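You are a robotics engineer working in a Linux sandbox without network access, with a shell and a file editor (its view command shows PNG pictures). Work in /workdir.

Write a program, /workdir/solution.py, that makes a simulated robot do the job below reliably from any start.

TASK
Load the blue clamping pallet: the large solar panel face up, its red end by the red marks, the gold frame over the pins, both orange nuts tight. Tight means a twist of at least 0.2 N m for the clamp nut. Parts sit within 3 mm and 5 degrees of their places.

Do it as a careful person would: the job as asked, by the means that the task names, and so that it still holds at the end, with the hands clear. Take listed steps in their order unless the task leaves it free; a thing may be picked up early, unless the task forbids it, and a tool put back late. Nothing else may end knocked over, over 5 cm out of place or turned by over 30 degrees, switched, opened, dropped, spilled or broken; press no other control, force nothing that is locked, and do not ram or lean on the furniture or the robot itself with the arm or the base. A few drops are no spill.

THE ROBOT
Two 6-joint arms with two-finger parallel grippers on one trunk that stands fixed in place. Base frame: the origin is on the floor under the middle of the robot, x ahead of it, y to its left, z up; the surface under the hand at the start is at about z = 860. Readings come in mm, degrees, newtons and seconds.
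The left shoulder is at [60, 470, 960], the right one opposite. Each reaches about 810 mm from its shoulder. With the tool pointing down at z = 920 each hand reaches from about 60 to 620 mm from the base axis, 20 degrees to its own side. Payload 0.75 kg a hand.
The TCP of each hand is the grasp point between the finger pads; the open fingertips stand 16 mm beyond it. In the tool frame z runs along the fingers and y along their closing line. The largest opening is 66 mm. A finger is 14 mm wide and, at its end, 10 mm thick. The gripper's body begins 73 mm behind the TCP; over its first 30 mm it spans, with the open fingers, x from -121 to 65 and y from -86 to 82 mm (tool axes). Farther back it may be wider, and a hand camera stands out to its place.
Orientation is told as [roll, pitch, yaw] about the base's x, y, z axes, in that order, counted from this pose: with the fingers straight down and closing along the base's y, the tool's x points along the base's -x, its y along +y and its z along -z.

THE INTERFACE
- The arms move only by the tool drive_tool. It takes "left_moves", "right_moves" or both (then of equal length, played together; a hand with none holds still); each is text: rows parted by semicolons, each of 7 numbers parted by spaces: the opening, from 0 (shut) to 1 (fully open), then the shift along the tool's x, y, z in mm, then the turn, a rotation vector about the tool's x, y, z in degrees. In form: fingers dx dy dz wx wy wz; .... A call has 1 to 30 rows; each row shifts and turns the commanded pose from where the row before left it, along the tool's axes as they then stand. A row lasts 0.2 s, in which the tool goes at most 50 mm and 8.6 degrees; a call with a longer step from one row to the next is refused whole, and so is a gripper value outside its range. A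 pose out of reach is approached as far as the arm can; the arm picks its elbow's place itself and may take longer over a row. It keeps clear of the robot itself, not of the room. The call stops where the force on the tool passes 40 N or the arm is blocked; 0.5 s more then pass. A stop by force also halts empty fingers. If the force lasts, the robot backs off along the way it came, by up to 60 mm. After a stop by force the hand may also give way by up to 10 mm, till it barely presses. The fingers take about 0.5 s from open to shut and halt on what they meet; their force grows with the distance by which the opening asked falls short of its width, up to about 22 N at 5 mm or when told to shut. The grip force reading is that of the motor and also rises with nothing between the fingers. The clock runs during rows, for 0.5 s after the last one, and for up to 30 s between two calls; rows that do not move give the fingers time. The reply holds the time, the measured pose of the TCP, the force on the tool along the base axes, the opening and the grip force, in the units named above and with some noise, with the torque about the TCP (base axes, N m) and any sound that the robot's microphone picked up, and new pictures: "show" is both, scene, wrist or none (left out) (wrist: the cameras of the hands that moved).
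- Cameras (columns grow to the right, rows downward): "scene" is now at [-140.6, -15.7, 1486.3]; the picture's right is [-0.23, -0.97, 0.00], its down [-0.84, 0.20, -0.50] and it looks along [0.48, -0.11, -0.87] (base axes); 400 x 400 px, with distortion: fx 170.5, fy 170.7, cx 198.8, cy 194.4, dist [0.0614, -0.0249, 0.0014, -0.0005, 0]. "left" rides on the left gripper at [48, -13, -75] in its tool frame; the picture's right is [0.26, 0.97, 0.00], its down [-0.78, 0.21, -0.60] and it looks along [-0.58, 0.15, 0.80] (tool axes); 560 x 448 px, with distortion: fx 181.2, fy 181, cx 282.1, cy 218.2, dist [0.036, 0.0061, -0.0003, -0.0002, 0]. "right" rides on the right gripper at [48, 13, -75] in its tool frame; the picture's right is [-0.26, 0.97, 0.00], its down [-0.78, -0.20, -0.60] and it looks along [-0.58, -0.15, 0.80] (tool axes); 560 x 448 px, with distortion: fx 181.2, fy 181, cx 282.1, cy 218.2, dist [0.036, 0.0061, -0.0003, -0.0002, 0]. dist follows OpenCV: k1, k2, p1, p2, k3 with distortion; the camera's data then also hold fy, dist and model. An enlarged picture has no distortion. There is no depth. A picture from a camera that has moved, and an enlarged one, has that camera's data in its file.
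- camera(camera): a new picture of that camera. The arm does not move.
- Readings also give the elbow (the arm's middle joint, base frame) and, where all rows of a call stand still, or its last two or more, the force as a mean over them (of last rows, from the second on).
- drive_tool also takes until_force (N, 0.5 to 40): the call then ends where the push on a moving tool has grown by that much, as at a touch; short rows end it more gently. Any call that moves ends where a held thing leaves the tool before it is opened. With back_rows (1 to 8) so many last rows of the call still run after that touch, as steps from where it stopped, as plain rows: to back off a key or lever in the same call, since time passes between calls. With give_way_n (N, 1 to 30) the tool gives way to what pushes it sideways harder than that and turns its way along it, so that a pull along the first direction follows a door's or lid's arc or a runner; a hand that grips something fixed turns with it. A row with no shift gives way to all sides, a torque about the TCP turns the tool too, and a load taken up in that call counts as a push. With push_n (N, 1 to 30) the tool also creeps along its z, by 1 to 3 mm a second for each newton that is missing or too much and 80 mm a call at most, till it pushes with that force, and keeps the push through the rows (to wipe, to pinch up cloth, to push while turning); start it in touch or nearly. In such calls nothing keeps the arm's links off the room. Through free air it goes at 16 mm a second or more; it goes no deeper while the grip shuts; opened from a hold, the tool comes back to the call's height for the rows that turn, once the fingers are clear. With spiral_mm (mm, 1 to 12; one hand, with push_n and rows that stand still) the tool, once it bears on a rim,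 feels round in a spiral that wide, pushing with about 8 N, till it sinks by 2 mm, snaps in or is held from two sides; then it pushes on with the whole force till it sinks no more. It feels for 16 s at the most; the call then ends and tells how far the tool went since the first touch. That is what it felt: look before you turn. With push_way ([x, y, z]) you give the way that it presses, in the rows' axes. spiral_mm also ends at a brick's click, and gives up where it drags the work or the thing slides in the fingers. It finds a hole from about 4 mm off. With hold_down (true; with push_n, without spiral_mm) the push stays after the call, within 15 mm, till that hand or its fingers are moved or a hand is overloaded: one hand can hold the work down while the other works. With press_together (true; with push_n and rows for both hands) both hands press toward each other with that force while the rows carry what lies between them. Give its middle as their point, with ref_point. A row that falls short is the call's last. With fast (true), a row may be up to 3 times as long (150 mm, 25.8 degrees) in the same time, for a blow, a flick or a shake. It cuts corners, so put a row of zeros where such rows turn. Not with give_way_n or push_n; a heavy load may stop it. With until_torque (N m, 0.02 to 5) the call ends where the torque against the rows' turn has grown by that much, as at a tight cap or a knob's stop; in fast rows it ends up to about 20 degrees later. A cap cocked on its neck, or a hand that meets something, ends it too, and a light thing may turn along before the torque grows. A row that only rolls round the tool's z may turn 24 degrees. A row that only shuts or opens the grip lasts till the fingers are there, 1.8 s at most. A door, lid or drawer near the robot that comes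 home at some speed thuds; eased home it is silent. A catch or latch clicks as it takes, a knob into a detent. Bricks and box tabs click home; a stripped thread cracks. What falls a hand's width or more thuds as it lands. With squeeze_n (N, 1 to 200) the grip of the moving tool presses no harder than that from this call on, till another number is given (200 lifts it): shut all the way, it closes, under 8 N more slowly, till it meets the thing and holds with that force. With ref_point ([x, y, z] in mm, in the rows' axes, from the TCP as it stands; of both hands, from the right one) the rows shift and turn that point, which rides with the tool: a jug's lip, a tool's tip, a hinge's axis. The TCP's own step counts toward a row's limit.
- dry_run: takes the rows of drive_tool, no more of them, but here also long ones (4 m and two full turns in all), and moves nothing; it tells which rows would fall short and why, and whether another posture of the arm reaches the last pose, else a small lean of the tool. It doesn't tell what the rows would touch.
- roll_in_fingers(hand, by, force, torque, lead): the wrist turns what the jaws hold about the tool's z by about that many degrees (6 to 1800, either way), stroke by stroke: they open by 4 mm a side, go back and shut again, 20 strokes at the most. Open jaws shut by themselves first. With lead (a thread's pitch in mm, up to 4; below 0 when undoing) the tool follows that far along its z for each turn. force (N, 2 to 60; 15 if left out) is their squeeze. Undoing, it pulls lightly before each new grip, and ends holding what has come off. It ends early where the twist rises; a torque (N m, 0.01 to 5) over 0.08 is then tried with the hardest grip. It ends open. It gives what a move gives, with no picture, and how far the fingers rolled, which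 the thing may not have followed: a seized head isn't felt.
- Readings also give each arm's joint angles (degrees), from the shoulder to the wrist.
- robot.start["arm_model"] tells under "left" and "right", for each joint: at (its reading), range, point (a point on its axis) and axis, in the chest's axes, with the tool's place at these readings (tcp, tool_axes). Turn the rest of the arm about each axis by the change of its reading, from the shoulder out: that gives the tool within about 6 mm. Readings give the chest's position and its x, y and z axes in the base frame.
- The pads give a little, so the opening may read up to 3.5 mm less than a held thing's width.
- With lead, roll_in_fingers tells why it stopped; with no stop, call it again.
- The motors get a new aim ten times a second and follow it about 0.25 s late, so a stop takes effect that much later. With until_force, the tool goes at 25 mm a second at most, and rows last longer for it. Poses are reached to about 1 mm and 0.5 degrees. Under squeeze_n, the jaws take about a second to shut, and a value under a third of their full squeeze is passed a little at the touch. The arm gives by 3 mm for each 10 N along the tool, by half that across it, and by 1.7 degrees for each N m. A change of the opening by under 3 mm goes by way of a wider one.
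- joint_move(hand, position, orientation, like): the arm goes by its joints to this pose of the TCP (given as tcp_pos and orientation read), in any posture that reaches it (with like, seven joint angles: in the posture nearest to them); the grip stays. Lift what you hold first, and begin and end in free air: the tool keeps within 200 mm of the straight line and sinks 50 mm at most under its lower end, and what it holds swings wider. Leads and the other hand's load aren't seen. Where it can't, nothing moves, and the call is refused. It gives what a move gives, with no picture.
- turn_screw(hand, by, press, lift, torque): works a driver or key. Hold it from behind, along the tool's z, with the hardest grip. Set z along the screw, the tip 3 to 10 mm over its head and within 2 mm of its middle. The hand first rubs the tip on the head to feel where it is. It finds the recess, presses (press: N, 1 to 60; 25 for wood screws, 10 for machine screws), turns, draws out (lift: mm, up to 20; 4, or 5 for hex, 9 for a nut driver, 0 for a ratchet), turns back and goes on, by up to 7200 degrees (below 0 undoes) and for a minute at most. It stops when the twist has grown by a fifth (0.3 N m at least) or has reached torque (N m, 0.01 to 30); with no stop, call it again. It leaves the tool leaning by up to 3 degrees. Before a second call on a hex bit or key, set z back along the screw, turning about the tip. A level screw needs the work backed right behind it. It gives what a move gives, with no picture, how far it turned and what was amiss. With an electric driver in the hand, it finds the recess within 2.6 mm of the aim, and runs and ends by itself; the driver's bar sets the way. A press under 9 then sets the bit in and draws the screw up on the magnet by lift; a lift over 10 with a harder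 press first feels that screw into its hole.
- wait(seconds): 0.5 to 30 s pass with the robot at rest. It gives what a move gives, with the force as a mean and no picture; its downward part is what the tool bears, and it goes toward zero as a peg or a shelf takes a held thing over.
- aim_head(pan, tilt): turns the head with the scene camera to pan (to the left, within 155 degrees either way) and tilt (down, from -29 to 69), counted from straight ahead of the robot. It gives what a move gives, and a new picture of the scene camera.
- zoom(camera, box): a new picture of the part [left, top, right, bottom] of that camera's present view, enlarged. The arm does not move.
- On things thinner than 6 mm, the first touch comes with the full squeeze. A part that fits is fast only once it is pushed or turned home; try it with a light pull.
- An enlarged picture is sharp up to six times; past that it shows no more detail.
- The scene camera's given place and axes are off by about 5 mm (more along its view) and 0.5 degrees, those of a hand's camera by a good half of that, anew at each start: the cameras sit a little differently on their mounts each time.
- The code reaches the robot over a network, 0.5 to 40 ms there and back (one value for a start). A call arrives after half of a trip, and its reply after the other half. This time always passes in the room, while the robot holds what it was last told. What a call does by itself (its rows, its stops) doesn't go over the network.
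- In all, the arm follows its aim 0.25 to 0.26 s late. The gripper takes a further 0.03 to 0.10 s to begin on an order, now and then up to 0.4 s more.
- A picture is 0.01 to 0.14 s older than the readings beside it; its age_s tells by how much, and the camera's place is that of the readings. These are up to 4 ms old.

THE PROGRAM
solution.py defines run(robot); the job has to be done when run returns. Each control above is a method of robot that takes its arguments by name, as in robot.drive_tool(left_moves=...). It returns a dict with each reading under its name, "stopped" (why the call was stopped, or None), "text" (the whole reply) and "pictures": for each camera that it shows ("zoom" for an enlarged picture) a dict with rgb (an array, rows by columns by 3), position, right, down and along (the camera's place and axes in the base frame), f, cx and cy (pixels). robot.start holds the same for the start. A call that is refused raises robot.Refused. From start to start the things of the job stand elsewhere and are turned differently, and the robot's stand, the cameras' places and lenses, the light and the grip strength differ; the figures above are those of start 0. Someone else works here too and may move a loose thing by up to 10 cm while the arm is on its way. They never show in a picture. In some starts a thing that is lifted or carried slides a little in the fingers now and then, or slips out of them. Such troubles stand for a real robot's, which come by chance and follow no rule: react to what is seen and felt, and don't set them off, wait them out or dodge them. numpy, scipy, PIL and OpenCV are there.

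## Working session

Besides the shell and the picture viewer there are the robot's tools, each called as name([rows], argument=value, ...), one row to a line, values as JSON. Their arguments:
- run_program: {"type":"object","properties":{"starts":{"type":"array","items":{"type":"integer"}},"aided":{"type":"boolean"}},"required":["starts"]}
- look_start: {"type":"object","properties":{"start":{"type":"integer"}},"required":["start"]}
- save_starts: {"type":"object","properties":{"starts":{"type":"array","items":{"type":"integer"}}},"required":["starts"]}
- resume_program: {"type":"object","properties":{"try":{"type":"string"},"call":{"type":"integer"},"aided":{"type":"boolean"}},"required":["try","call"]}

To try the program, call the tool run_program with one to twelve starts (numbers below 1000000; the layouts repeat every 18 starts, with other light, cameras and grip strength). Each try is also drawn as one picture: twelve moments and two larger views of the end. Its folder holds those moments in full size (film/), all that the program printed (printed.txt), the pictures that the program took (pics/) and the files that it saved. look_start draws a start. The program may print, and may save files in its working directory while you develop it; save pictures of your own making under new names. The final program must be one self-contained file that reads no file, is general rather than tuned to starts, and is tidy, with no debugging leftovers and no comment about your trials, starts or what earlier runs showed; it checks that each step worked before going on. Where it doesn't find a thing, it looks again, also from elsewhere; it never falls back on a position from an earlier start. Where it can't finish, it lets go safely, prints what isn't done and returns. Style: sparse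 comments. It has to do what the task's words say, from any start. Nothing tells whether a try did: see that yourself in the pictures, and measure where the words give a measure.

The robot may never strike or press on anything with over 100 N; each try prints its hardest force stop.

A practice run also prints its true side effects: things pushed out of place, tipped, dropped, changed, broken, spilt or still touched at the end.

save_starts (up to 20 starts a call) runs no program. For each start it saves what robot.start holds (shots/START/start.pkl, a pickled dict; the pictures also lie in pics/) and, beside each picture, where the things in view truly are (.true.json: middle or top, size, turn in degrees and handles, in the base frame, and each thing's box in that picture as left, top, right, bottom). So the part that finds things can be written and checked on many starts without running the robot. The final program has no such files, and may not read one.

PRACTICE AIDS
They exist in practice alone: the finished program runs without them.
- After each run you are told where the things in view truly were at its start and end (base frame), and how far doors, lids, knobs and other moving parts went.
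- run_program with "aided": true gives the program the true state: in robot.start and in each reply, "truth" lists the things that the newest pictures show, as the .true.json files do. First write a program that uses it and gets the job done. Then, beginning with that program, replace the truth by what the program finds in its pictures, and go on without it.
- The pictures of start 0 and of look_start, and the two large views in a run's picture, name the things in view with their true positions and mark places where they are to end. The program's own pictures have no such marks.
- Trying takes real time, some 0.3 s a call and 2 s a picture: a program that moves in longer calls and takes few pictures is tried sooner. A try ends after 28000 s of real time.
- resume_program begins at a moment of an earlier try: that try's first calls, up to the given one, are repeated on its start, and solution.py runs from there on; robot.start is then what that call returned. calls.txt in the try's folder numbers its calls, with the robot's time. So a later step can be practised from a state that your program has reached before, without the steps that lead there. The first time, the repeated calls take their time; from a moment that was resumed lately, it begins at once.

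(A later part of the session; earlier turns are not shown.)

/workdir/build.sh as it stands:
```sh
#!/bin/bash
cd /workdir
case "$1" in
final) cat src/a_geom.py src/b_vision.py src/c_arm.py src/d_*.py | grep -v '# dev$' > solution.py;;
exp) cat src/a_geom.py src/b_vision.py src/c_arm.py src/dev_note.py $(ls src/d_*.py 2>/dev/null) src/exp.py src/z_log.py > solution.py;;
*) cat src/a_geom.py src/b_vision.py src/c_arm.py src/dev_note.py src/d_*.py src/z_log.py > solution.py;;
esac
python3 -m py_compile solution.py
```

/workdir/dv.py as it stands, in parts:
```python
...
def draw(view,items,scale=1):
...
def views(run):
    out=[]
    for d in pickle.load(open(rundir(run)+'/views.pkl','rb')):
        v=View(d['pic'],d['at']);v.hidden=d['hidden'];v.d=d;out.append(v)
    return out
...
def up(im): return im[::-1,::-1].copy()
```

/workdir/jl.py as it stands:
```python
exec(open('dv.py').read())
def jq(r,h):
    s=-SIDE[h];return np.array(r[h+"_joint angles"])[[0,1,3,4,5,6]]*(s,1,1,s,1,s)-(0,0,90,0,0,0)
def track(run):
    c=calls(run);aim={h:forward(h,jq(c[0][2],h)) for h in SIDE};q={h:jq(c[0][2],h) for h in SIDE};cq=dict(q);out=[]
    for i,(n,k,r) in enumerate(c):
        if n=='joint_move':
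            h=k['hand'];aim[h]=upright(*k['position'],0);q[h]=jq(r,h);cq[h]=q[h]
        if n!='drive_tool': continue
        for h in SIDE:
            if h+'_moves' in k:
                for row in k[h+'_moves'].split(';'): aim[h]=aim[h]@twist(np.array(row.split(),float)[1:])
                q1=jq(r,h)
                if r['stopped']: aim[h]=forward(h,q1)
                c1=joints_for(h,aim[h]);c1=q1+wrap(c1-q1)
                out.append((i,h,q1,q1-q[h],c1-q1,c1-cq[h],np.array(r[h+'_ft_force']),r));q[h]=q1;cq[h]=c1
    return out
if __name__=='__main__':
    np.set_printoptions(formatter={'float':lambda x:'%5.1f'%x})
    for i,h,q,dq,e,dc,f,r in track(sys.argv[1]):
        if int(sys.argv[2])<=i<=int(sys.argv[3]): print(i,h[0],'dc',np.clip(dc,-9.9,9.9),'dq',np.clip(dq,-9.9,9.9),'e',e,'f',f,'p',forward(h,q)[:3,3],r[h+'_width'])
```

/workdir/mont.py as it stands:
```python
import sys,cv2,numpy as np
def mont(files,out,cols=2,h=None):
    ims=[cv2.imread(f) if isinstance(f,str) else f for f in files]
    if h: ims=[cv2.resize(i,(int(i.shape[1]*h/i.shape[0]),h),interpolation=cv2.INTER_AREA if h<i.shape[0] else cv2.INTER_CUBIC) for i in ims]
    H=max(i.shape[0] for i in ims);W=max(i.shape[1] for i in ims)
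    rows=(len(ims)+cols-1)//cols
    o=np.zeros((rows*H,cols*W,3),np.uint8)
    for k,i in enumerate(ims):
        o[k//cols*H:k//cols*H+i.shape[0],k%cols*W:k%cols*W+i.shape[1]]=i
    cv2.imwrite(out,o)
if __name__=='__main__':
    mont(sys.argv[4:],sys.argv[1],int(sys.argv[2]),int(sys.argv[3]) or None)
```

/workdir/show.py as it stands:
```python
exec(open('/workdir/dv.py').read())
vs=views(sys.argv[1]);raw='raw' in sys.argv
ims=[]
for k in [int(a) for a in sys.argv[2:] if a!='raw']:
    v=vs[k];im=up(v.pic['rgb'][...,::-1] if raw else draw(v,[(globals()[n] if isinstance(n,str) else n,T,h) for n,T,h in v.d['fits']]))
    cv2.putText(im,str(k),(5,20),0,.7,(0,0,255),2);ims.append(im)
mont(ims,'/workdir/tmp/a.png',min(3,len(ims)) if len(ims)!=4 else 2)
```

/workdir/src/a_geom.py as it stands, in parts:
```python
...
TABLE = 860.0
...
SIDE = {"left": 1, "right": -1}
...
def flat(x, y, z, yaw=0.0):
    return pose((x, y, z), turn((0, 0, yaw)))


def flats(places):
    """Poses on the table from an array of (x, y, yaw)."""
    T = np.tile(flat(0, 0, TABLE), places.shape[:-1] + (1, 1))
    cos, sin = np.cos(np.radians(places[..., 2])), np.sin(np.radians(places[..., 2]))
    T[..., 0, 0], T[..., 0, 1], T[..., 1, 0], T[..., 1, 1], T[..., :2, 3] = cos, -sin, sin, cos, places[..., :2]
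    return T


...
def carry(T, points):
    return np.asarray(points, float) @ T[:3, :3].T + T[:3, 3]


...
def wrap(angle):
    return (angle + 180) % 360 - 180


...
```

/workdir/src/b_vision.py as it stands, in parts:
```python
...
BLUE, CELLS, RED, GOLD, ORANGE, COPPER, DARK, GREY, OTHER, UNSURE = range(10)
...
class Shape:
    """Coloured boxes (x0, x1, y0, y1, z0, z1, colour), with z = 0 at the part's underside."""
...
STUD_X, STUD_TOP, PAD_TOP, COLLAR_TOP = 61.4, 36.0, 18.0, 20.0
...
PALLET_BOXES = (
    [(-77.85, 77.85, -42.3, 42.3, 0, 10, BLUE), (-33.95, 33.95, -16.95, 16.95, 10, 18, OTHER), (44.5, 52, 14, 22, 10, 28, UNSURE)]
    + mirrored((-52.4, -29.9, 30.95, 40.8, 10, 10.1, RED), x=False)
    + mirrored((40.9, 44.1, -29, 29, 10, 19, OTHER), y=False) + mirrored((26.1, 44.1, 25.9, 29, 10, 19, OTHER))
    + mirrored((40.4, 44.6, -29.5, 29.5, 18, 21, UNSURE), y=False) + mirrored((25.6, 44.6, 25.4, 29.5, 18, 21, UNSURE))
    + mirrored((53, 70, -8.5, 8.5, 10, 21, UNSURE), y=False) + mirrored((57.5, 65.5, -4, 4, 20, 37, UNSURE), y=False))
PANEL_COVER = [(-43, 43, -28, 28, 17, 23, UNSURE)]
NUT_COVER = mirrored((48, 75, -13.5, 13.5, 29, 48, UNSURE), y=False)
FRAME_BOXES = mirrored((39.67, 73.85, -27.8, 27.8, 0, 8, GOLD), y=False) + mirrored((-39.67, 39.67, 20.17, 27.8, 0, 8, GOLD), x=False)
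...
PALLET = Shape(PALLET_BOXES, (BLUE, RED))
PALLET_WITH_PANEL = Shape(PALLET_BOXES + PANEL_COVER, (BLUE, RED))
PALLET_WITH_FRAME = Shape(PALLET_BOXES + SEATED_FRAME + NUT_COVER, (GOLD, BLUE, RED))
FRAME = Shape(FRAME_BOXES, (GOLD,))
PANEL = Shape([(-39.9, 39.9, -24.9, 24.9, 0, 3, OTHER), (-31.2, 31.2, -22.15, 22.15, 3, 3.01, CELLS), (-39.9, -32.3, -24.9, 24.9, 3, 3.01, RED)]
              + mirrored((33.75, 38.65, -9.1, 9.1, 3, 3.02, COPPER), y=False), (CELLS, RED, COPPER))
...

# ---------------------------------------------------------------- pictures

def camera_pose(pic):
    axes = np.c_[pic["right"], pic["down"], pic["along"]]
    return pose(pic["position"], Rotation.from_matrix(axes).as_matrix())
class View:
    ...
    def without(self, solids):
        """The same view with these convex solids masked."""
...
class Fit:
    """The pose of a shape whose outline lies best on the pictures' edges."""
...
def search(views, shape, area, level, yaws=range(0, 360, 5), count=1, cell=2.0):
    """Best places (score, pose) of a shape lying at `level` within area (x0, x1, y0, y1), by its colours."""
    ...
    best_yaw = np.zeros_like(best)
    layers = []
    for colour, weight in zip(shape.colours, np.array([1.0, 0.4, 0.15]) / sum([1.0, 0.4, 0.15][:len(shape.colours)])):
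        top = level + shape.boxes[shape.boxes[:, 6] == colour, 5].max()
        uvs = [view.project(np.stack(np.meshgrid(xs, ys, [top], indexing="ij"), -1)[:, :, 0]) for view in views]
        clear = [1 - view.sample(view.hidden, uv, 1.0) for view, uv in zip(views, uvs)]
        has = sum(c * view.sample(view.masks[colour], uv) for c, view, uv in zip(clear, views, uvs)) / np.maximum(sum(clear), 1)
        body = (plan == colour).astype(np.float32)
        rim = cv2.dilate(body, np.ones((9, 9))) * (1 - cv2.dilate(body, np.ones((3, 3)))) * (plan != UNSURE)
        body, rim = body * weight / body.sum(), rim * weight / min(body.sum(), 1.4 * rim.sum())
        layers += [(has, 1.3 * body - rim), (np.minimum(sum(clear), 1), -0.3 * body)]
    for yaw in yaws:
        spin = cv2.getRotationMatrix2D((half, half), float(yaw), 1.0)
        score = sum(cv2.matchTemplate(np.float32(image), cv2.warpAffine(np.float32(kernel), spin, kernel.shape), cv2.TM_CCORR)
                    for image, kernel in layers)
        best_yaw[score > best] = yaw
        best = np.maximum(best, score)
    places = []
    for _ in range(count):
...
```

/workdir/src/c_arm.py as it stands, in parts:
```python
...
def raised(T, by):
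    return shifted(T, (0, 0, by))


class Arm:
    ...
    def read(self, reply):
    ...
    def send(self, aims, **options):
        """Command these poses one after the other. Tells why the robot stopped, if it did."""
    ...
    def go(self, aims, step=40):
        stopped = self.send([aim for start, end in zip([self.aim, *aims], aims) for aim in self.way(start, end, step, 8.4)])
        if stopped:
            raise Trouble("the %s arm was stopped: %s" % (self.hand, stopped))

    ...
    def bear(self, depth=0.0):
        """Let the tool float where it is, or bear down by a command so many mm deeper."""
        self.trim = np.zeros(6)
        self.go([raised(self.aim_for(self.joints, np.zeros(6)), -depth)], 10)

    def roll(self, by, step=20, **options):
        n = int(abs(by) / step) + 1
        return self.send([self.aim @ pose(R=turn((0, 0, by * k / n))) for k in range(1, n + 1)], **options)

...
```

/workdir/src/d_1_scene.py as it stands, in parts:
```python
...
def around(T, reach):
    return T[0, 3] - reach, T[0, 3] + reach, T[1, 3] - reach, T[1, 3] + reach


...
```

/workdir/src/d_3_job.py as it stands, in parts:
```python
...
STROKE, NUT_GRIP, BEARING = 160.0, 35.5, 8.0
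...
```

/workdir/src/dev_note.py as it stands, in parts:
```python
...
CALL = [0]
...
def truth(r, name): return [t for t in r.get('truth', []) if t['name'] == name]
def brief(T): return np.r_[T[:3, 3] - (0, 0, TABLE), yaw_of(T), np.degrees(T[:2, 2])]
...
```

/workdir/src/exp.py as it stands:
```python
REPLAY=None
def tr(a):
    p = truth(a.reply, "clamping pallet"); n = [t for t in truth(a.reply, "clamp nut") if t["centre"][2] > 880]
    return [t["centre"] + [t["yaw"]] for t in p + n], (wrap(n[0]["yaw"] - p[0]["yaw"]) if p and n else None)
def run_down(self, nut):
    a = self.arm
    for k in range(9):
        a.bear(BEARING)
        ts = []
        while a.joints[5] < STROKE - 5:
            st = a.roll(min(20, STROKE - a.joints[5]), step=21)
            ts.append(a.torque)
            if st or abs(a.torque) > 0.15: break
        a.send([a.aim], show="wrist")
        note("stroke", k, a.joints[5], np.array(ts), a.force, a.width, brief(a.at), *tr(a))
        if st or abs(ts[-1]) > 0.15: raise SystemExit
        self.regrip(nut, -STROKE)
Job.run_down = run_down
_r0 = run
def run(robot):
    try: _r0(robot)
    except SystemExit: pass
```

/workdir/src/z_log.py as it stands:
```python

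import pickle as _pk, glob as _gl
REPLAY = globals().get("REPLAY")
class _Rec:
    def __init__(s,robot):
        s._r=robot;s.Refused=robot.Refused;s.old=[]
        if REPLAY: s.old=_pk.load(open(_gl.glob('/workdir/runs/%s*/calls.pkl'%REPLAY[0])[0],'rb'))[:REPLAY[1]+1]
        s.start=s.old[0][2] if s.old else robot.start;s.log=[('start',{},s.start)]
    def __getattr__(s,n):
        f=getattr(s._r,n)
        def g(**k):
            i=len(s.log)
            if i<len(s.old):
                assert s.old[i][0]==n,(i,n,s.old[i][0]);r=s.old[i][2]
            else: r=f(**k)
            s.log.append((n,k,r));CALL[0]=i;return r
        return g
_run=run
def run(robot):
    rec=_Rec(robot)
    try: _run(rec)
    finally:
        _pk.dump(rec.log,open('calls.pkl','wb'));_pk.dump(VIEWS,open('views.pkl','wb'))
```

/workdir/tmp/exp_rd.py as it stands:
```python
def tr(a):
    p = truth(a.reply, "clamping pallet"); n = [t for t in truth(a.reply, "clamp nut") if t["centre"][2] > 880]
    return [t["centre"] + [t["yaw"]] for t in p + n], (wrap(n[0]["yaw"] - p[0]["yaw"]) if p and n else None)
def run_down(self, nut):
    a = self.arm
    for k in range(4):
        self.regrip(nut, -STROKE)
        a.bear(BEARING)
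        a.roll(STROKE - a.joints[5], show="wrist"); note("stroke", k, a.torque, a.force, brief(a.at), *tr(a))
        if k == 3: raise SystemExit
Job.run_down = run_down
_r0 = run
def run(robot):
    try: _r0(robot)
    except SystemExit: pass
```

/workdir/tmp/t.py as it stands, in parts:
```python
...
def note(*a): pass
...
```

```bash
cd /workdir && cp src/exp.py tmp/exp_rd.py && python3 - <<'E'
s=open('tmp/exp_rd.py').read()
s=s.replace("REPLAY=None",'REPLAY=("030",659)')
s=s.replace("""        a.bear(BEARING)
""","""        if CALL[0] >= 659: experiment(self, a, nut); raise SystemExit
        a.bear(BEARING)
""")
s+='''
def st(a, tag):
    a.send([a.aim], show="wrist")
    p = truth(a.reply, "clamping pallet")[0]; n = min(truth(a.reply, "clamp nut"), key=lambda t: np.hypot(*(t["centre"][:2] - a.at[:2, 3])))
    note(tag, "q6 %.1f T %.2f" % (a.joints[5], a.torque), a.force, a.width, brief(a.at)[:3], p["centre"][:2], p["yaw"], "rel", wrap(n["yaw"] - p["yaw"]))
def experiment(self, a, nut):
    st(a, "start")
    for d in (10, 14, 18):
        a.go([raised(a.aim, -d if d == 10 else -4)]); st(a, "press")
    for k in range(14):
        a.roll(4); st(a, "fwd")
    for k in range(8):
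        a.roll(-3); st(a, "back")
'''
open('src/exp.py','w').write(s)
E
./build.sh exp
```

```text
(no output)
```

resume_program(try="030_start13", call=659, aided=true)

```text
start 13: the program ran to its end; ended at 669 s after 51 calls; force stops 0; side effects: cp nut1 is still touched; picture: runs/031_start13/film.png
truly, at the start (base frame, mm): clamping pallet middle [373.0, -23.0, 878.0], turned -39.0 degrees; large solar panel middle [379.0, -253.0, 875.0], turned -50.0 degrees; clamp frame middle [369.0, 163.0, 864.0], turned 166.0 degrees; clamp nut middle [354.0, 253.0, 867.0], turned -78.0 degrees; clamp nut middle [446.0, 257.0, 867.0], turned -7.0 degrees; ribbed parts board middle [394.0, -236.0, 867.0], turned -85.0 degrees; stopper switch middle [575.0, 150.0, 924.0], turned to 0.0 degrees (shut 0.0, open 90.0); emergency stop button middle [575.0, -80.0, 939.0], slid to 0.0 (shut 0.0, open 8.0); belt switch middle [575.0, 205.0, 924.0], turned to 50.0 degrees (shut 0.0, open 100.0); clamp switch middle [575.0, 95.0, 924.0], turned to 0.0 degrees (shut 0.0, open 90.0); main switch middle [575.0, -15.0, 923.0], turned to 90.0 degrees (shut 0.0, open 90.0); wiping sponge middle [550.0, -172.0, 871.0]; reset button middle [575.0, 40.0, 917.0], slid to -0.0 (shut 0.0, open 4.0); ink pad middle [553.0, -250.0, 865.0], turned -90.0 degrees; rubber stamp middle [555.0, -312.0, 890.0], turned -2.0 degrees
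truly, at the end (base frame, mm): clamping pallet middle [383.0, 39.0, 878.0], turned 12.0 degrees; large solar panel middle [384.0, 39.0, 879.0], turned 12.0 degrees; clamp frame middle [384.0, 40.0, 885.0], turned 12.0 degrees; clamp nut middle [324.0, 26.0, 896.0], turned -71.0 degrees; reset button middle [575.0, 40.0, 917.0], slid to -0.0 (shut 0.0, open 4.0); main switch middle [575.0, -15.0, 923.0], turned to 90.0 degrees (shut 0.0, open 90.0); clamp switch middle [575.0, 95.0, 924.0], turned to 0.0 degrees (shut 0.0, open 90.0); emergency stop button middle [575.0, -80.0, 939.0], slid to 0.0 (shut 0.0, open 8.0); ribbed parts board middle [394.0, -236.0, 867.0], turned -85.0 degrees; wiping sponge middle [550.0, -172.0, 871.0]; belt switch middle [575.0, 205.0, 924.0], turned to 50.0 degrees (shut 0.0, open 100.0); rubber stamp middle [555.0, -312.0, 890.0], turned -2.0 degrees; ink pad middle [553.0, -250.0, 865.0], turned -90.0 degrees; solar panel middle [750.0, 20.0, 861.0], turned -82.0 degrees; antistatic brush middle [692.0, -172.0, 869.0], turned 10.0 degrees; cracked solar panel middle [750.0, -70.0, 861.0], turned -70.0 degrees
truly, parts that move: stopper switch turns from 0 (shut) to 90 (open) degrees: 0 at the start, 0 to 0 on the way, 0 at the end; emergency stop button slides from 0 (shut) to 8 (open) mm: 0 at the start, 0 to 0 on the way, 0 at the end; belt switch turns from 0 (shut) to 100 (open) degrees: 50 at the start, 50 to 50 on the way, 50 at the end; clamp switch turns from 0 (shut) to 90 (open) degrees: 0 at the start, 0 to 0 on the way, 0 at the end; main switch turns from 0 (shut) to 90 (open) degrees: 90 at the start, 90 to 90 on the way, 90 at the end; reset button slides from 0 (shut) to 4 (open) mm: -0 at the start, -0 to -0 on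 the way, -0 at the end; test button slides from 0 (shut) to 4 (open) mm: -0 at the start, -0 to -0 on the way, -0 at the end; supplies cupboard door turns from 0 (shut) to 110 (open) degrees: 0 at the start, 0 to 0 on the way, 0 at the end
0.1 T -0.02 [ 2.5 -6.1 10.3] 24.0 [326.86  21.64  50.41] [378.0, 57.0] 27.0 rel -82.0
#664 press q6 -160.1 T 0.00 [-1.7  2.7  9.3] 24.0 [326.95  21.48  50.72] [378.0, 56.0] 27.0 rel -82.0
#666 press q6 -160.2 T 0.02 [ 1.4 -2.5 16.7] 24.0 [327.47  20.58  50.79] [378.0, 56.0] 27.0 rel -82.0
#668 fwd q6 -157.2 T 0.25 [ 3.5 -4.9 16. ] 24.1 [327.77  20.73  51.  ] [378.0, 56.0] 27.0 rel -85.0
#670 fwd q6 -153.3 T 0.24 [ 1.9 -3.4 15.2] 24.1 [327.94  20.42  51.03] [378.0, 55.0] 27.0 rel -88.0
#672 fwd q6 -149.5 T 0.24 [-0.4 -0.8 12.2] 24.1 [327.94  20.42  51.03] [379.0, 55.0] 27.0 rel -92.0
#674 fwd q6 -145.5 T 0.25 [-4.8  9.6  5.9] 24.1 [327.61  20.33  50.11] [379.0, 54.0] 26.0 rel -93.0
#676 fwd q6 -141.5 T 0.22 [ 2.4 -3.4 12.6] 24.1 [327.51  20.    49.64] [379.0, 54.0] 26.0 rel -93.0
#678 fwd q6 -137.0 T 0.15 [-1.8  5.   6.3] 24.1 [327.51  20.    49.64] [379.0, 54.0] 26.0 rel -93.0
#680 fwd q6 -133.2 T 0.15 [-3.3  6.1  5.4] 23.7 [327.34  20.3   49.61] [379.0, 54.0] 26.0 rel -94.0
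#682 fwd q6 -129.1 T 0.22 [ 0.9 -2.5  9.8] 23.6 [326.19  19.63  49.6 ] [379.0, 52.0] 25.0 rel -94.0
#684 fwd q6 -125.6 T 0.28 [-1.7  2.6  7. ] 23.6 [325.69  19.33  49.6 ] [379.0, 50.0] 23.0 rel -95.0
#686 fwd q6 -121.8 T 0.36 [ 3.  -4.7 10.2] 23.6 [326.15  19.2   49.63] [380.0, 48.0] 21.0 rel -96.0
#688 fwd q6 -117.7 T 0.24 [-2.4  2.7  7.4] 23.6 [325.4   19.17  49.6 ] [380.0, 46.0] 19.0 rel -97.0
#690 fwd q6 -113.8 T 0.31 [-1.3 -0.3  9.3] 23.7 [325.86  19.03  49.63] [381.0, 42.0] 16.0 rel -98.0
#692 fwd q6 -109.8 T 0.29 [-1.5  0.7  7.1] 23.7 [325.03  18.65  48.71] [382.0, 39.0] 13.0 rel -99.0
#694 fwd q6 -105.9 T 0.30 [-2.4  2.2  7.5] 23.7 [325.32  18.81  48.72] [382.0, 36.0] 10.0 rel -99.0
#696 back q6 -106.4 T -0.16 [-0.6 -2.1  6.9] 23.7 [325.32  18.81  48.72] [382.0, 36.0] 10.0 rel -99.0
#698 back q6 -109.9 T -0.11 [0.1 1.  8.1] 23.6 [326.3   19.78  48.71] [383.0, 39.0] 12.0 rel -99.0
#700 back q6 -112.3 T -0.24 [ 1. -2. 10.] 23.6 [326.47  19.48  48.74] [383.0, 39.0] 12.0 rel -98.0
#702 back q6 -115.3 T -0.21 [ 0.2 -1.9  8.9] 23.6 [326.47  19.48  48.74] [383.0, 39.0] 12.0 rel -96.0
#704 back q6 -118.3 T -0.20 [-0.5  0.2  7.7] 23.6 [326.47  19.48  48.74] [383.0, 39.0] 12.0 rel -93.0
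#706 back q6 -121.5 T -0.16 [-0.2 -1.8 10. ] 23.6 [326.47  19.48  48.74] [383.0, 39.0] 12.0 rel -90.0
#708 back q6 -124.8 T -0.14 [ 0.5 -1.8  8.7] 23.6 [326.41  19.58  48.23] [383.0, 39.0] 12.0 rel -86.0
#710 back q6 -127.7 T -0.08 [ 0.6 -0.9 10.9] 23.6 [326.41  19.58  48.23] [383.0, 39.0] 12.0 rel -83.0
```

```bash
cd /workdir && cat > tmp/t.py <<'E'
exec(open('/workdir/jl.py').read().split("if __name__")[0])
for run in ('030','028','027'):
  fw={h:[] for h in SIDE};bw={h:[] for h in SIDE}
  for i,h,q,dq,e,dc,f,r in track(run):
    if abs(dq[5])>5 and r[h+'_width']>30 and q[4]>50: (fw if dq[5]>0 else bw)[h].append((r[h+'_wrist_torque'][2],e[5]))
  for h in SIDE: print(run,h,[(len(x),np.mean(x,0),np.std(x,0)) for x in (fw[h],bw[h]) if x])
for i,h,q,dq,e,dc,f,r in track('031'):
    if i>659: print(i,round(e[5],2),r[h+'_wrist_torque'][2],r[h+'_gripper_force'],end=' | ')
print(r['text'])
E
python3 tmp/t.py
```

```text
030 left [(9, array([ 0.02, -0.21]), array([0.03, 0.53])), (25, array([-0.01, -0.79]), array([0.06, 0.4 ]))]
030 right [(3, array([0.01, 0.11]), array([0.02, 0.22])), (2, array([-0.01, -0.42]), array([0.01, 0.08]))]
028 left [(10, array([ 0.01, -0.27]), array([0.04, 0.75])), (15, array([-0.03, -0.69]), array([0.1 , 0.78]))]
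028 right [(3, array([0.  , 0.02]), array([0.01, 0.33])), (2, array([-0.01, -0.69]), array([0.02, 0.19]))]
027 left [(3, array([0.04, 0.31]), array([0.01, 0.37])), (2, array([-0.01, -0.02]), array([0.03, 0.33]))]
027 right [(3, array([0.  , 0.02]), array([0.01, 0.33])), (2, array([-0.01, -0.69]), array([0.02, 0.19]))]
660 -0.4 -0.03 33.0 | 661 -0.29 0.0 33.1 | 662 -0.29 -0.02 33.0 | 663 -0.33 0.04 33.0 | 664 -0.33 0.0 33.1 | 665 -0.27 0.03 33.3 | 666 -0.27 0.02 33.0 | 667 1.03 0.29 32.9 | 668 0.73 0.25 33.8 | 669 1.13 0.28 33.2 | 670 0.83 0.24 33.1 | 671 1.43 0.32 32.8 | 672 1.03 0.24 32.3 | 673 1.33 0.32 32.6 | 674 1.03 0.25 32.9 | 675 1.33 0.25 32.7 | 676 1.03 0.22 32.6 | 677 0.73 0.15 32.8 | 678 0.53 0.15 33.0 | 679 0.93 0.18 33.1 | 680 0.73 0.15 33.5 | 681 0.93 0.26 32.9 | 682 0.63 0.22 32.4 | 683 1.43 0.35 32.4 | 684 1.13 0.28 33.1 | 685 1.73 0.38 32.9 | 686 1.33 0.36 32.6 | 687 1.53 0.37 33.2 | 688 1.23 0.24 33.0 | 689 1.63 0.36 32.9 | 690 1.33 0.31 32.5 | 691 1.53 0.34 32.9 | 692 1.33 0.29 33.1 | 693 1.73 0.4 33.2 | 694 1.43 0.3 33.1 | 695 -1.27 -0.18 33.0 | 696 -1.07 -0.16 33.6 | 697 -0.77 -0.16 33.5 | 698 -0.57 -0.11 33.0 | 699 -1.47 -0.27 33.3 | 700 -1.17 -0.24 32.8 | 701 -1.57 -0.28 33.5 | 702 -1.17 -0.21 33.2 | 703 -1.47 -0.33 33.5 | 704 -1.17 -0.2 32.5 | 705 -1.27 -0.24 32.4 | 706 -0.97 -0.16 33.1 | 707 -0.97 -0.18 33.6 | 708 -0.67 -0.14 33.0 | 709 -1.07 -0.15 32.6 | 710 -0.77 -0.08 32.6 | clock: 668.6
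left_tcp_pos: [329.1, 32.2, 908.3]
left_orientation: [-3.4, -1.7, 67.2]
left_ft_force: [0.6, -0.9, 10.9]
left_mean force: [1.22, -2.31, 10.5]
left_wrist_torque: [0.4, 0.3, -0.08]
left_width: 23.6
left_gripper_force: 32.6
left_joint angles: [59.8, 33.6, 0.0, 69.7, -3.4, 75.0, 127.7]
left_elbow: [170.2, 283.7, 1174.0]
right_tcp_pos: [293.8, -444.4, 1079.6]
right_orientation: [-1.2, 1.4, 19.7]
right_ft_force: [-0.5, -0.3, 0.7]
right_mean force: [0.46, -0.21, -0.07]
right_wrist_torque: [-0.01, 0.03, -0.01]
right_width: 65.7
right_gripper_force: 0.1
right_joint angles: [7.7, -22.5, 0.0, 108.9, -1.5, 94.9, -12.2]
right_elbow: [1.7, -479.1, 1260.7]
left joints allow a turn about the tool's z of: [300.0, -40.0]
chest position: [0.1, 1.2, 960.4]
chest axes: [[1.0, 0.0, 0.0001], [0.0, 1.0, 0.0], [-0.0001, 0.0, 1.0]]
head pan, tilt: [0.1, 50.0]
```

```bash
cd /workdir
grep -v "seek\|  fit" runs/030_start13/printed.txt | cut -c1-170 | head -22; grep -n "^#42[5-9] " runs/030_start13/printed.txt | cut -c1-170; grep "^#404\|^#405" runs/030_start13/printed.txt | cut -c1-170
```

```text
#4 camera left [ 47.65 -15.31 -74.89] 0.86
#6 camera right [ 49.21  16.47 -72.82] 0.91
#10 front 237.0
#17 TAKE panel right 31 [0. 0. 0. 0. 0. 0.]
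#34   down [ 1.14  0.04  3.66  0.12 -0.23 -0.04] [4.9 2.  1.6]
#36   shut 48.8 [4.  2.9 8. ] [-0.08 -0.8   4.11 -0.16  0.18  0.06]
#39   held [ 0.26  0.1  -3.72  0.02  0.   -0.15]
#41   off [ 1.73 -0.05 39.29 -0.53  0.47 -0.37] [-11.  -15.3  -4.3]
#50   off [ 0.07 -0.25 13.02 -0.11 -0.24  0.03] [3.4 5.1 3.1]
#53   off [-0.95 -0.37  7.01 -0.03 -0.07 -0.01] [ 7.5 11.   1.8]
#64   off [-0.4   0.66  0.67  0.19  0.11  0.04] [ 0.3  1.1 13.5]
#68   SEATED panel [-0.37  0.56  0.94 -0.24  0.31 -0.02]
#72 TAKE frame left 14 [  0.     0.     2.72   0.   -10.     0.  ]
#81 TROUBLE the frame is not where it was
#91 TAKE frame left 18 [  0.     0.     2.72 -15.69   0.   179.32]
#109   down [ 0.78 -0.35  1.45 -0.19 -0.36  0.02] [-1.8  1.   6.3]
#111   shut 55.3 [-3.8  5.   1.3] [ 0.78 -0.35  1.45 -0.17 -0.37  0.12]
#114   held [  1.31  -0.06   1.01 -16.4    0.56 178.99]
#117 TROUBLE the pallet is not where it was
#119 stopped left stopped in row 1 (left hand): the held thing left the tool; the commanded pose is now the measured one [330.9  132.85 928.63] [ 1.2 -0.3  0.6]
#129 TAKE frame left 18 [  0.     0.     2.72 -15.69   0.   179.32]
#146   down [ 0.54 -0.07  0.07 -0.1  -0.17 -0.09] [-3.1  2.9  3. ]
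196:#428   fit pallet 69 292 0.9 [378.42  60.85   1.07  37.76   0.29   0.85] [0.11 0.14 0.24 0.23 0.19 0.06]
197:#429   fit nut 70 19 0.13 [426.07  99.67  31.45  37.76   0.29   0.85] [0.07 0.23 0.71 0.2  0.2  0.2 ]
198:#429 TROUBLE the nut is not where it was
#404   fit pallet 67 310 0.91 [377.76  61.6    1.31  38.08   0.03   0.88] [0.1  0.13 0.2  0.23 0.19 0.06]
#405   fit nut 68 125 0.87 [426.09  99.44  30.87  38.08   0.03   0.87] [0.05 0.1  0.17 0.2  0.2  0.2 ]
#405   nut off [-0.32 -0.39 -3.34]
#405   regrip [ 0.05  0.01 -1.22  0.94  0.76  0.  ]
```

```bash
cd /workdir && grep "^#11[4-7] " runs/030_start13/printed.txt | cut -c1-170;  python3 show.py 030 23 24 69 70
```

```text
#114   fit frame 25 253 0.84 [327.6  134.67  46.06 167.74   1.01  -0.97] [0.1  0.05 0.11 0.41 0.14 0.06]
#114   held [  1.31  -0.06   1.01 -16.4    0.56 178.99]
#117   fit frame 26 276 0.9 [379.57 -25.84  45.61 -35.26   0.66   0.2 ] [0.1  0.05 0.1  0.41 0.15 0.06]
#117   seek pallet [(0.07, array([372.46, -30.82,  -0.1 , -35.2 ]))]
#117   fit pallet 26 0 0.0 [381.46 -27.82  -0.1  -35.2    0.03   0.17] [15. 15.  2.  1.  1.  8.]
#117 TROUBLE the pallet is not where it was
```

View /workdir/tmp/a.png

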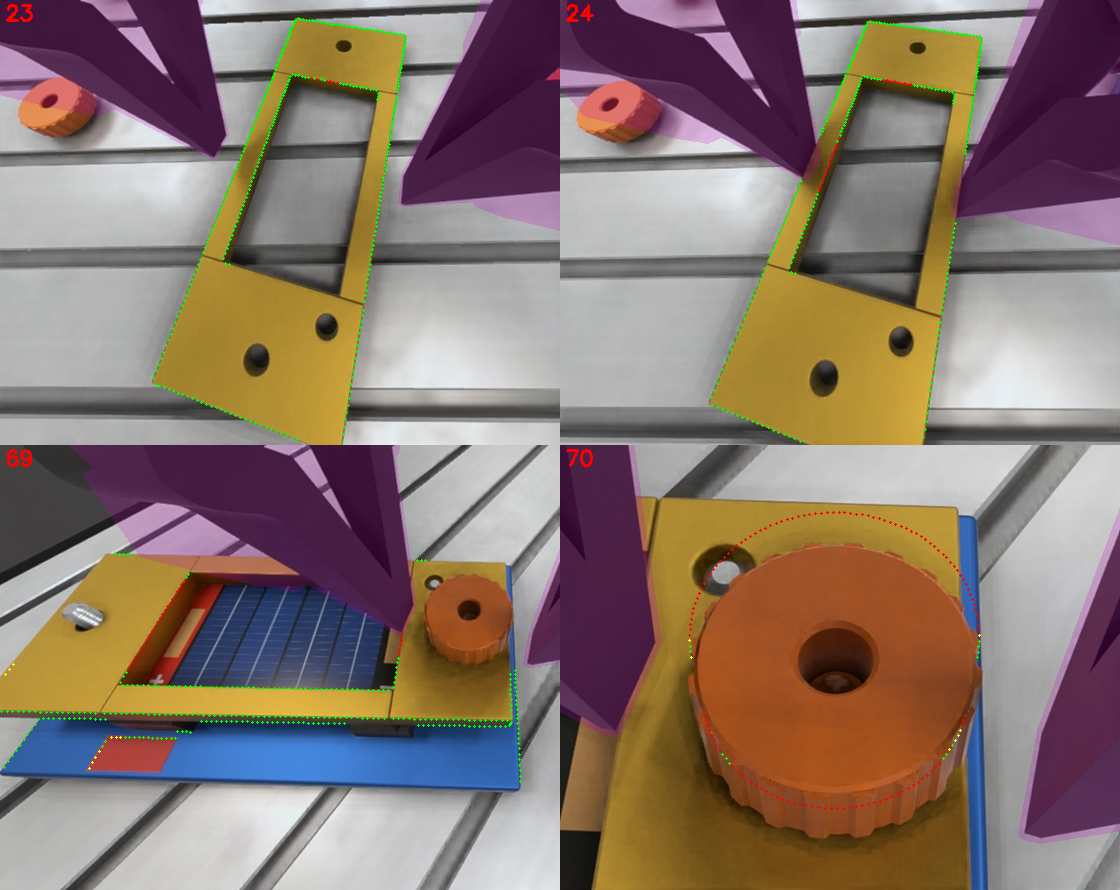

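```bash
cd /workdir && cat > tmp/t.py <<'E'
exec(open('/workdir/dv.py').read())
vs=views('030');v=vs[26];F=v.d['fits'][0][1]
v=v.without([carry(F,s) for s in FRAME.solids])
mont([up(draw(v,[(PALLET_WITH_PANEL,T)])) for T in (flat(372.46,-30.82,TABLE,-35.2),flat(375.5,-33,TABLE,-35.6))],'tmp/a.png',2)
E
python3 tmp/t.py
```

```text
(no output)
```

View /workdir/tmp/a.png

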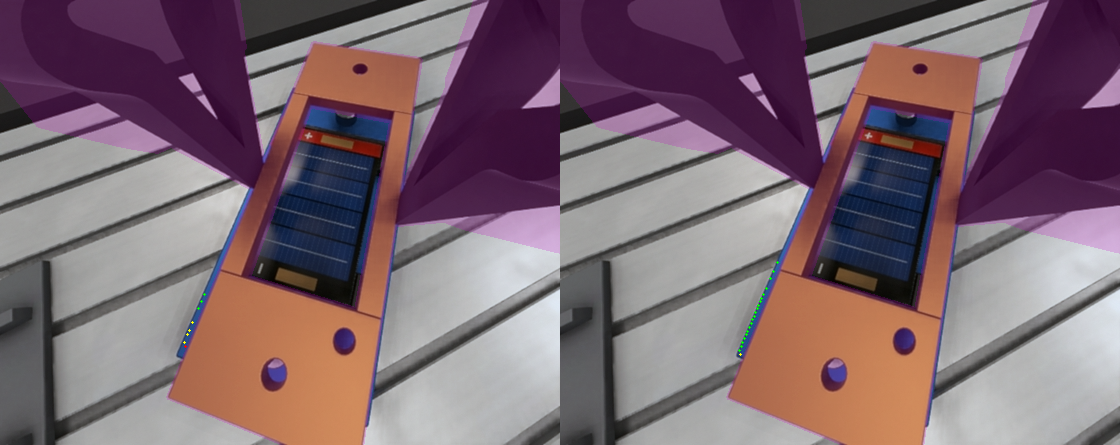

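```bash
cd /workdir && python3 - <<'E'
p='src/b_vision.py';s=open(p).read()
s=s.replace("""PANEL_COVER = [(-43, 43, -28, 28, 17, 23, UNSURE)]
""","")
s=s.replace("""PALLET_WITH_PANEL = Shape(PALLET_BOXES + PANEL_COVER, (BLUE, RED))
""","")
s=s.replace("""

# ---------------------------------------------------------------- pictures
""","""

def pallet_with_panel(x, y):
    return Shape([*PALLET_BOXES, *(PANEL.boxes + (x, x, y, y, PAD_TOP, PAD_TOP, 0))], (BLUE, CELLS, RED))


# ---------------------------------------------------------------- pictures
""")
s=s.replace("""        rim = cv2.dilate(body, np.ones((9, 9))) * (1 - cv2.dilate(body, np.ones((3, 3)))) * (plan != UNSURE)
        body, rim = body * weight / body.sum(), rim * weight / min(body.sum(), 1.4 * rim.sum())
        layers += [(has, 1.3 * body - rim), (np.minimum(sum(clear), 1), -0.3 * body)]""","""        alike = (plan == UNSURE) | (np.maximum(plan, colour) <= CELLS)
        rim = cv2.dilate(body, np.ones((9, 9))) * (1 - cv2.dilate(body, np.ones((3, 3)))) * ~alike
        body, rim = body * weight / body.sum(), rim * weight / min(body.sum(), 1.4 * rim.sum())
        layers += [(has, 1.3 * body - rim), (np.minimum(sum(clear), 1), -0.3 * body)]""")
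open(p,'w').write(s)
E
cat > tmp/t.py <<'E'
exec(open('/workdir/dv.py').read())
S=pallet_with_panel(-.37,.56);ims=[]
for run,ks,S in (('030',(26,36,37,38,39),S),('029',(23,24,25,26),pallet_with_panel(.38,.5))):
  vs=views(run)
  for k in ks:
    v=vs[k];fits=v.d['fits']
    if not fits or fits[0][0]!='FRAME' : print(k,'skip');continue
    F=fits[0][1];v=v.without([carry(F,s) for s in FRAME.solids])
    T=flat(381.5,-27.8,TABLE,-35.2)
    pl=search([v],S,around(T,25),TABLE,-35.2+np.arange(-16,17,4))
    f=Fit([v],S,pl[0][1],(15,15,2,1,1,8))
    print(k,round(pl[0][0],2),brief(pl[0][1])[:4],f.count,round(f.share,2),brief(f.T),f.spread,[brief(x[1])[:4] for x in fits[1:]])
    ims.append(up(draw(v,[(S,f.T)])))
mont(ims[:2],'tmp/a.png',2)
E
python3 tmp/t.py
```

```text
26 0.28 [376.5 -32.8   0.  -35.2] 163 0.91 [376.03 -32.15  -0.07 -35.57   0.02   0.02] [0.37 0.37 0.95 0.99 0.95 0.21] [array([381.46, -27.82,  -0.1 , -35.2 ])]
36 0.33 [374.5 -34.8   0.  -35.2] 228 0.97 [375.78 -32.88   0.01 -35.65  -0.32   0.74] [0.13 0.12 0.37 0.72 0.31 0.12] [array([375.75, -32.71,  -0.65, -35.53])]
37 0.33 [376.5 -32.8   0.  -35.2] 202 0.88 [375.98 -32.8    0.36 -35.62   0.03   1.14] [0.09 0.08 0.17 0.43 0.18 0.09] [array([376.18, -32.97,   0.43, -35.63])]
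38 0.39 [376.5 -32.8   0.  -35.2] 269 0.89 [375.8  -33.28   0.26 -35.66   0.09   1.06] [0.09 0.05 0.16 0.41 0.17 0.06] [array([375.55, -33.1 ,   0.19, -35.67])]
39 skip
23 0.08 [356.5 -16.8   0.  -19.2] 5 0.19 [356.61 -15.73  -0.02 -21.07  -0.04   0.02] [3.5  7.46 1.97 1.   0.99 6.23] []
24 0.25 [386.5 -28.8   0.  -35.2] 113 0.54 [388.45 -26.96  -0.89 -35.51  -0.22  -0.13] [0.22 1.16 0.9  0.8  0.44 0.38] []
25 0.33 [376.5 -32.8   0.  -35.2] 232 0.97 [374.45 -31.59   0.84 -35.45   0.71  -0.06] [0.25 0.11 0.28 0.57 0.31 0.16] [array([374.46, -31.9 ,  -0.14, -35.27])]
26 0.24 [376.5 -32.8   0.  -35.2] 206 0.99 [374.38 -31.27  -0.42 -35.45   0.3   -0.21] [0.35 0.1  0.35 0.75 0.4  0.14] [array([373.99, -31.06,  -0.68, -35.41])]
```

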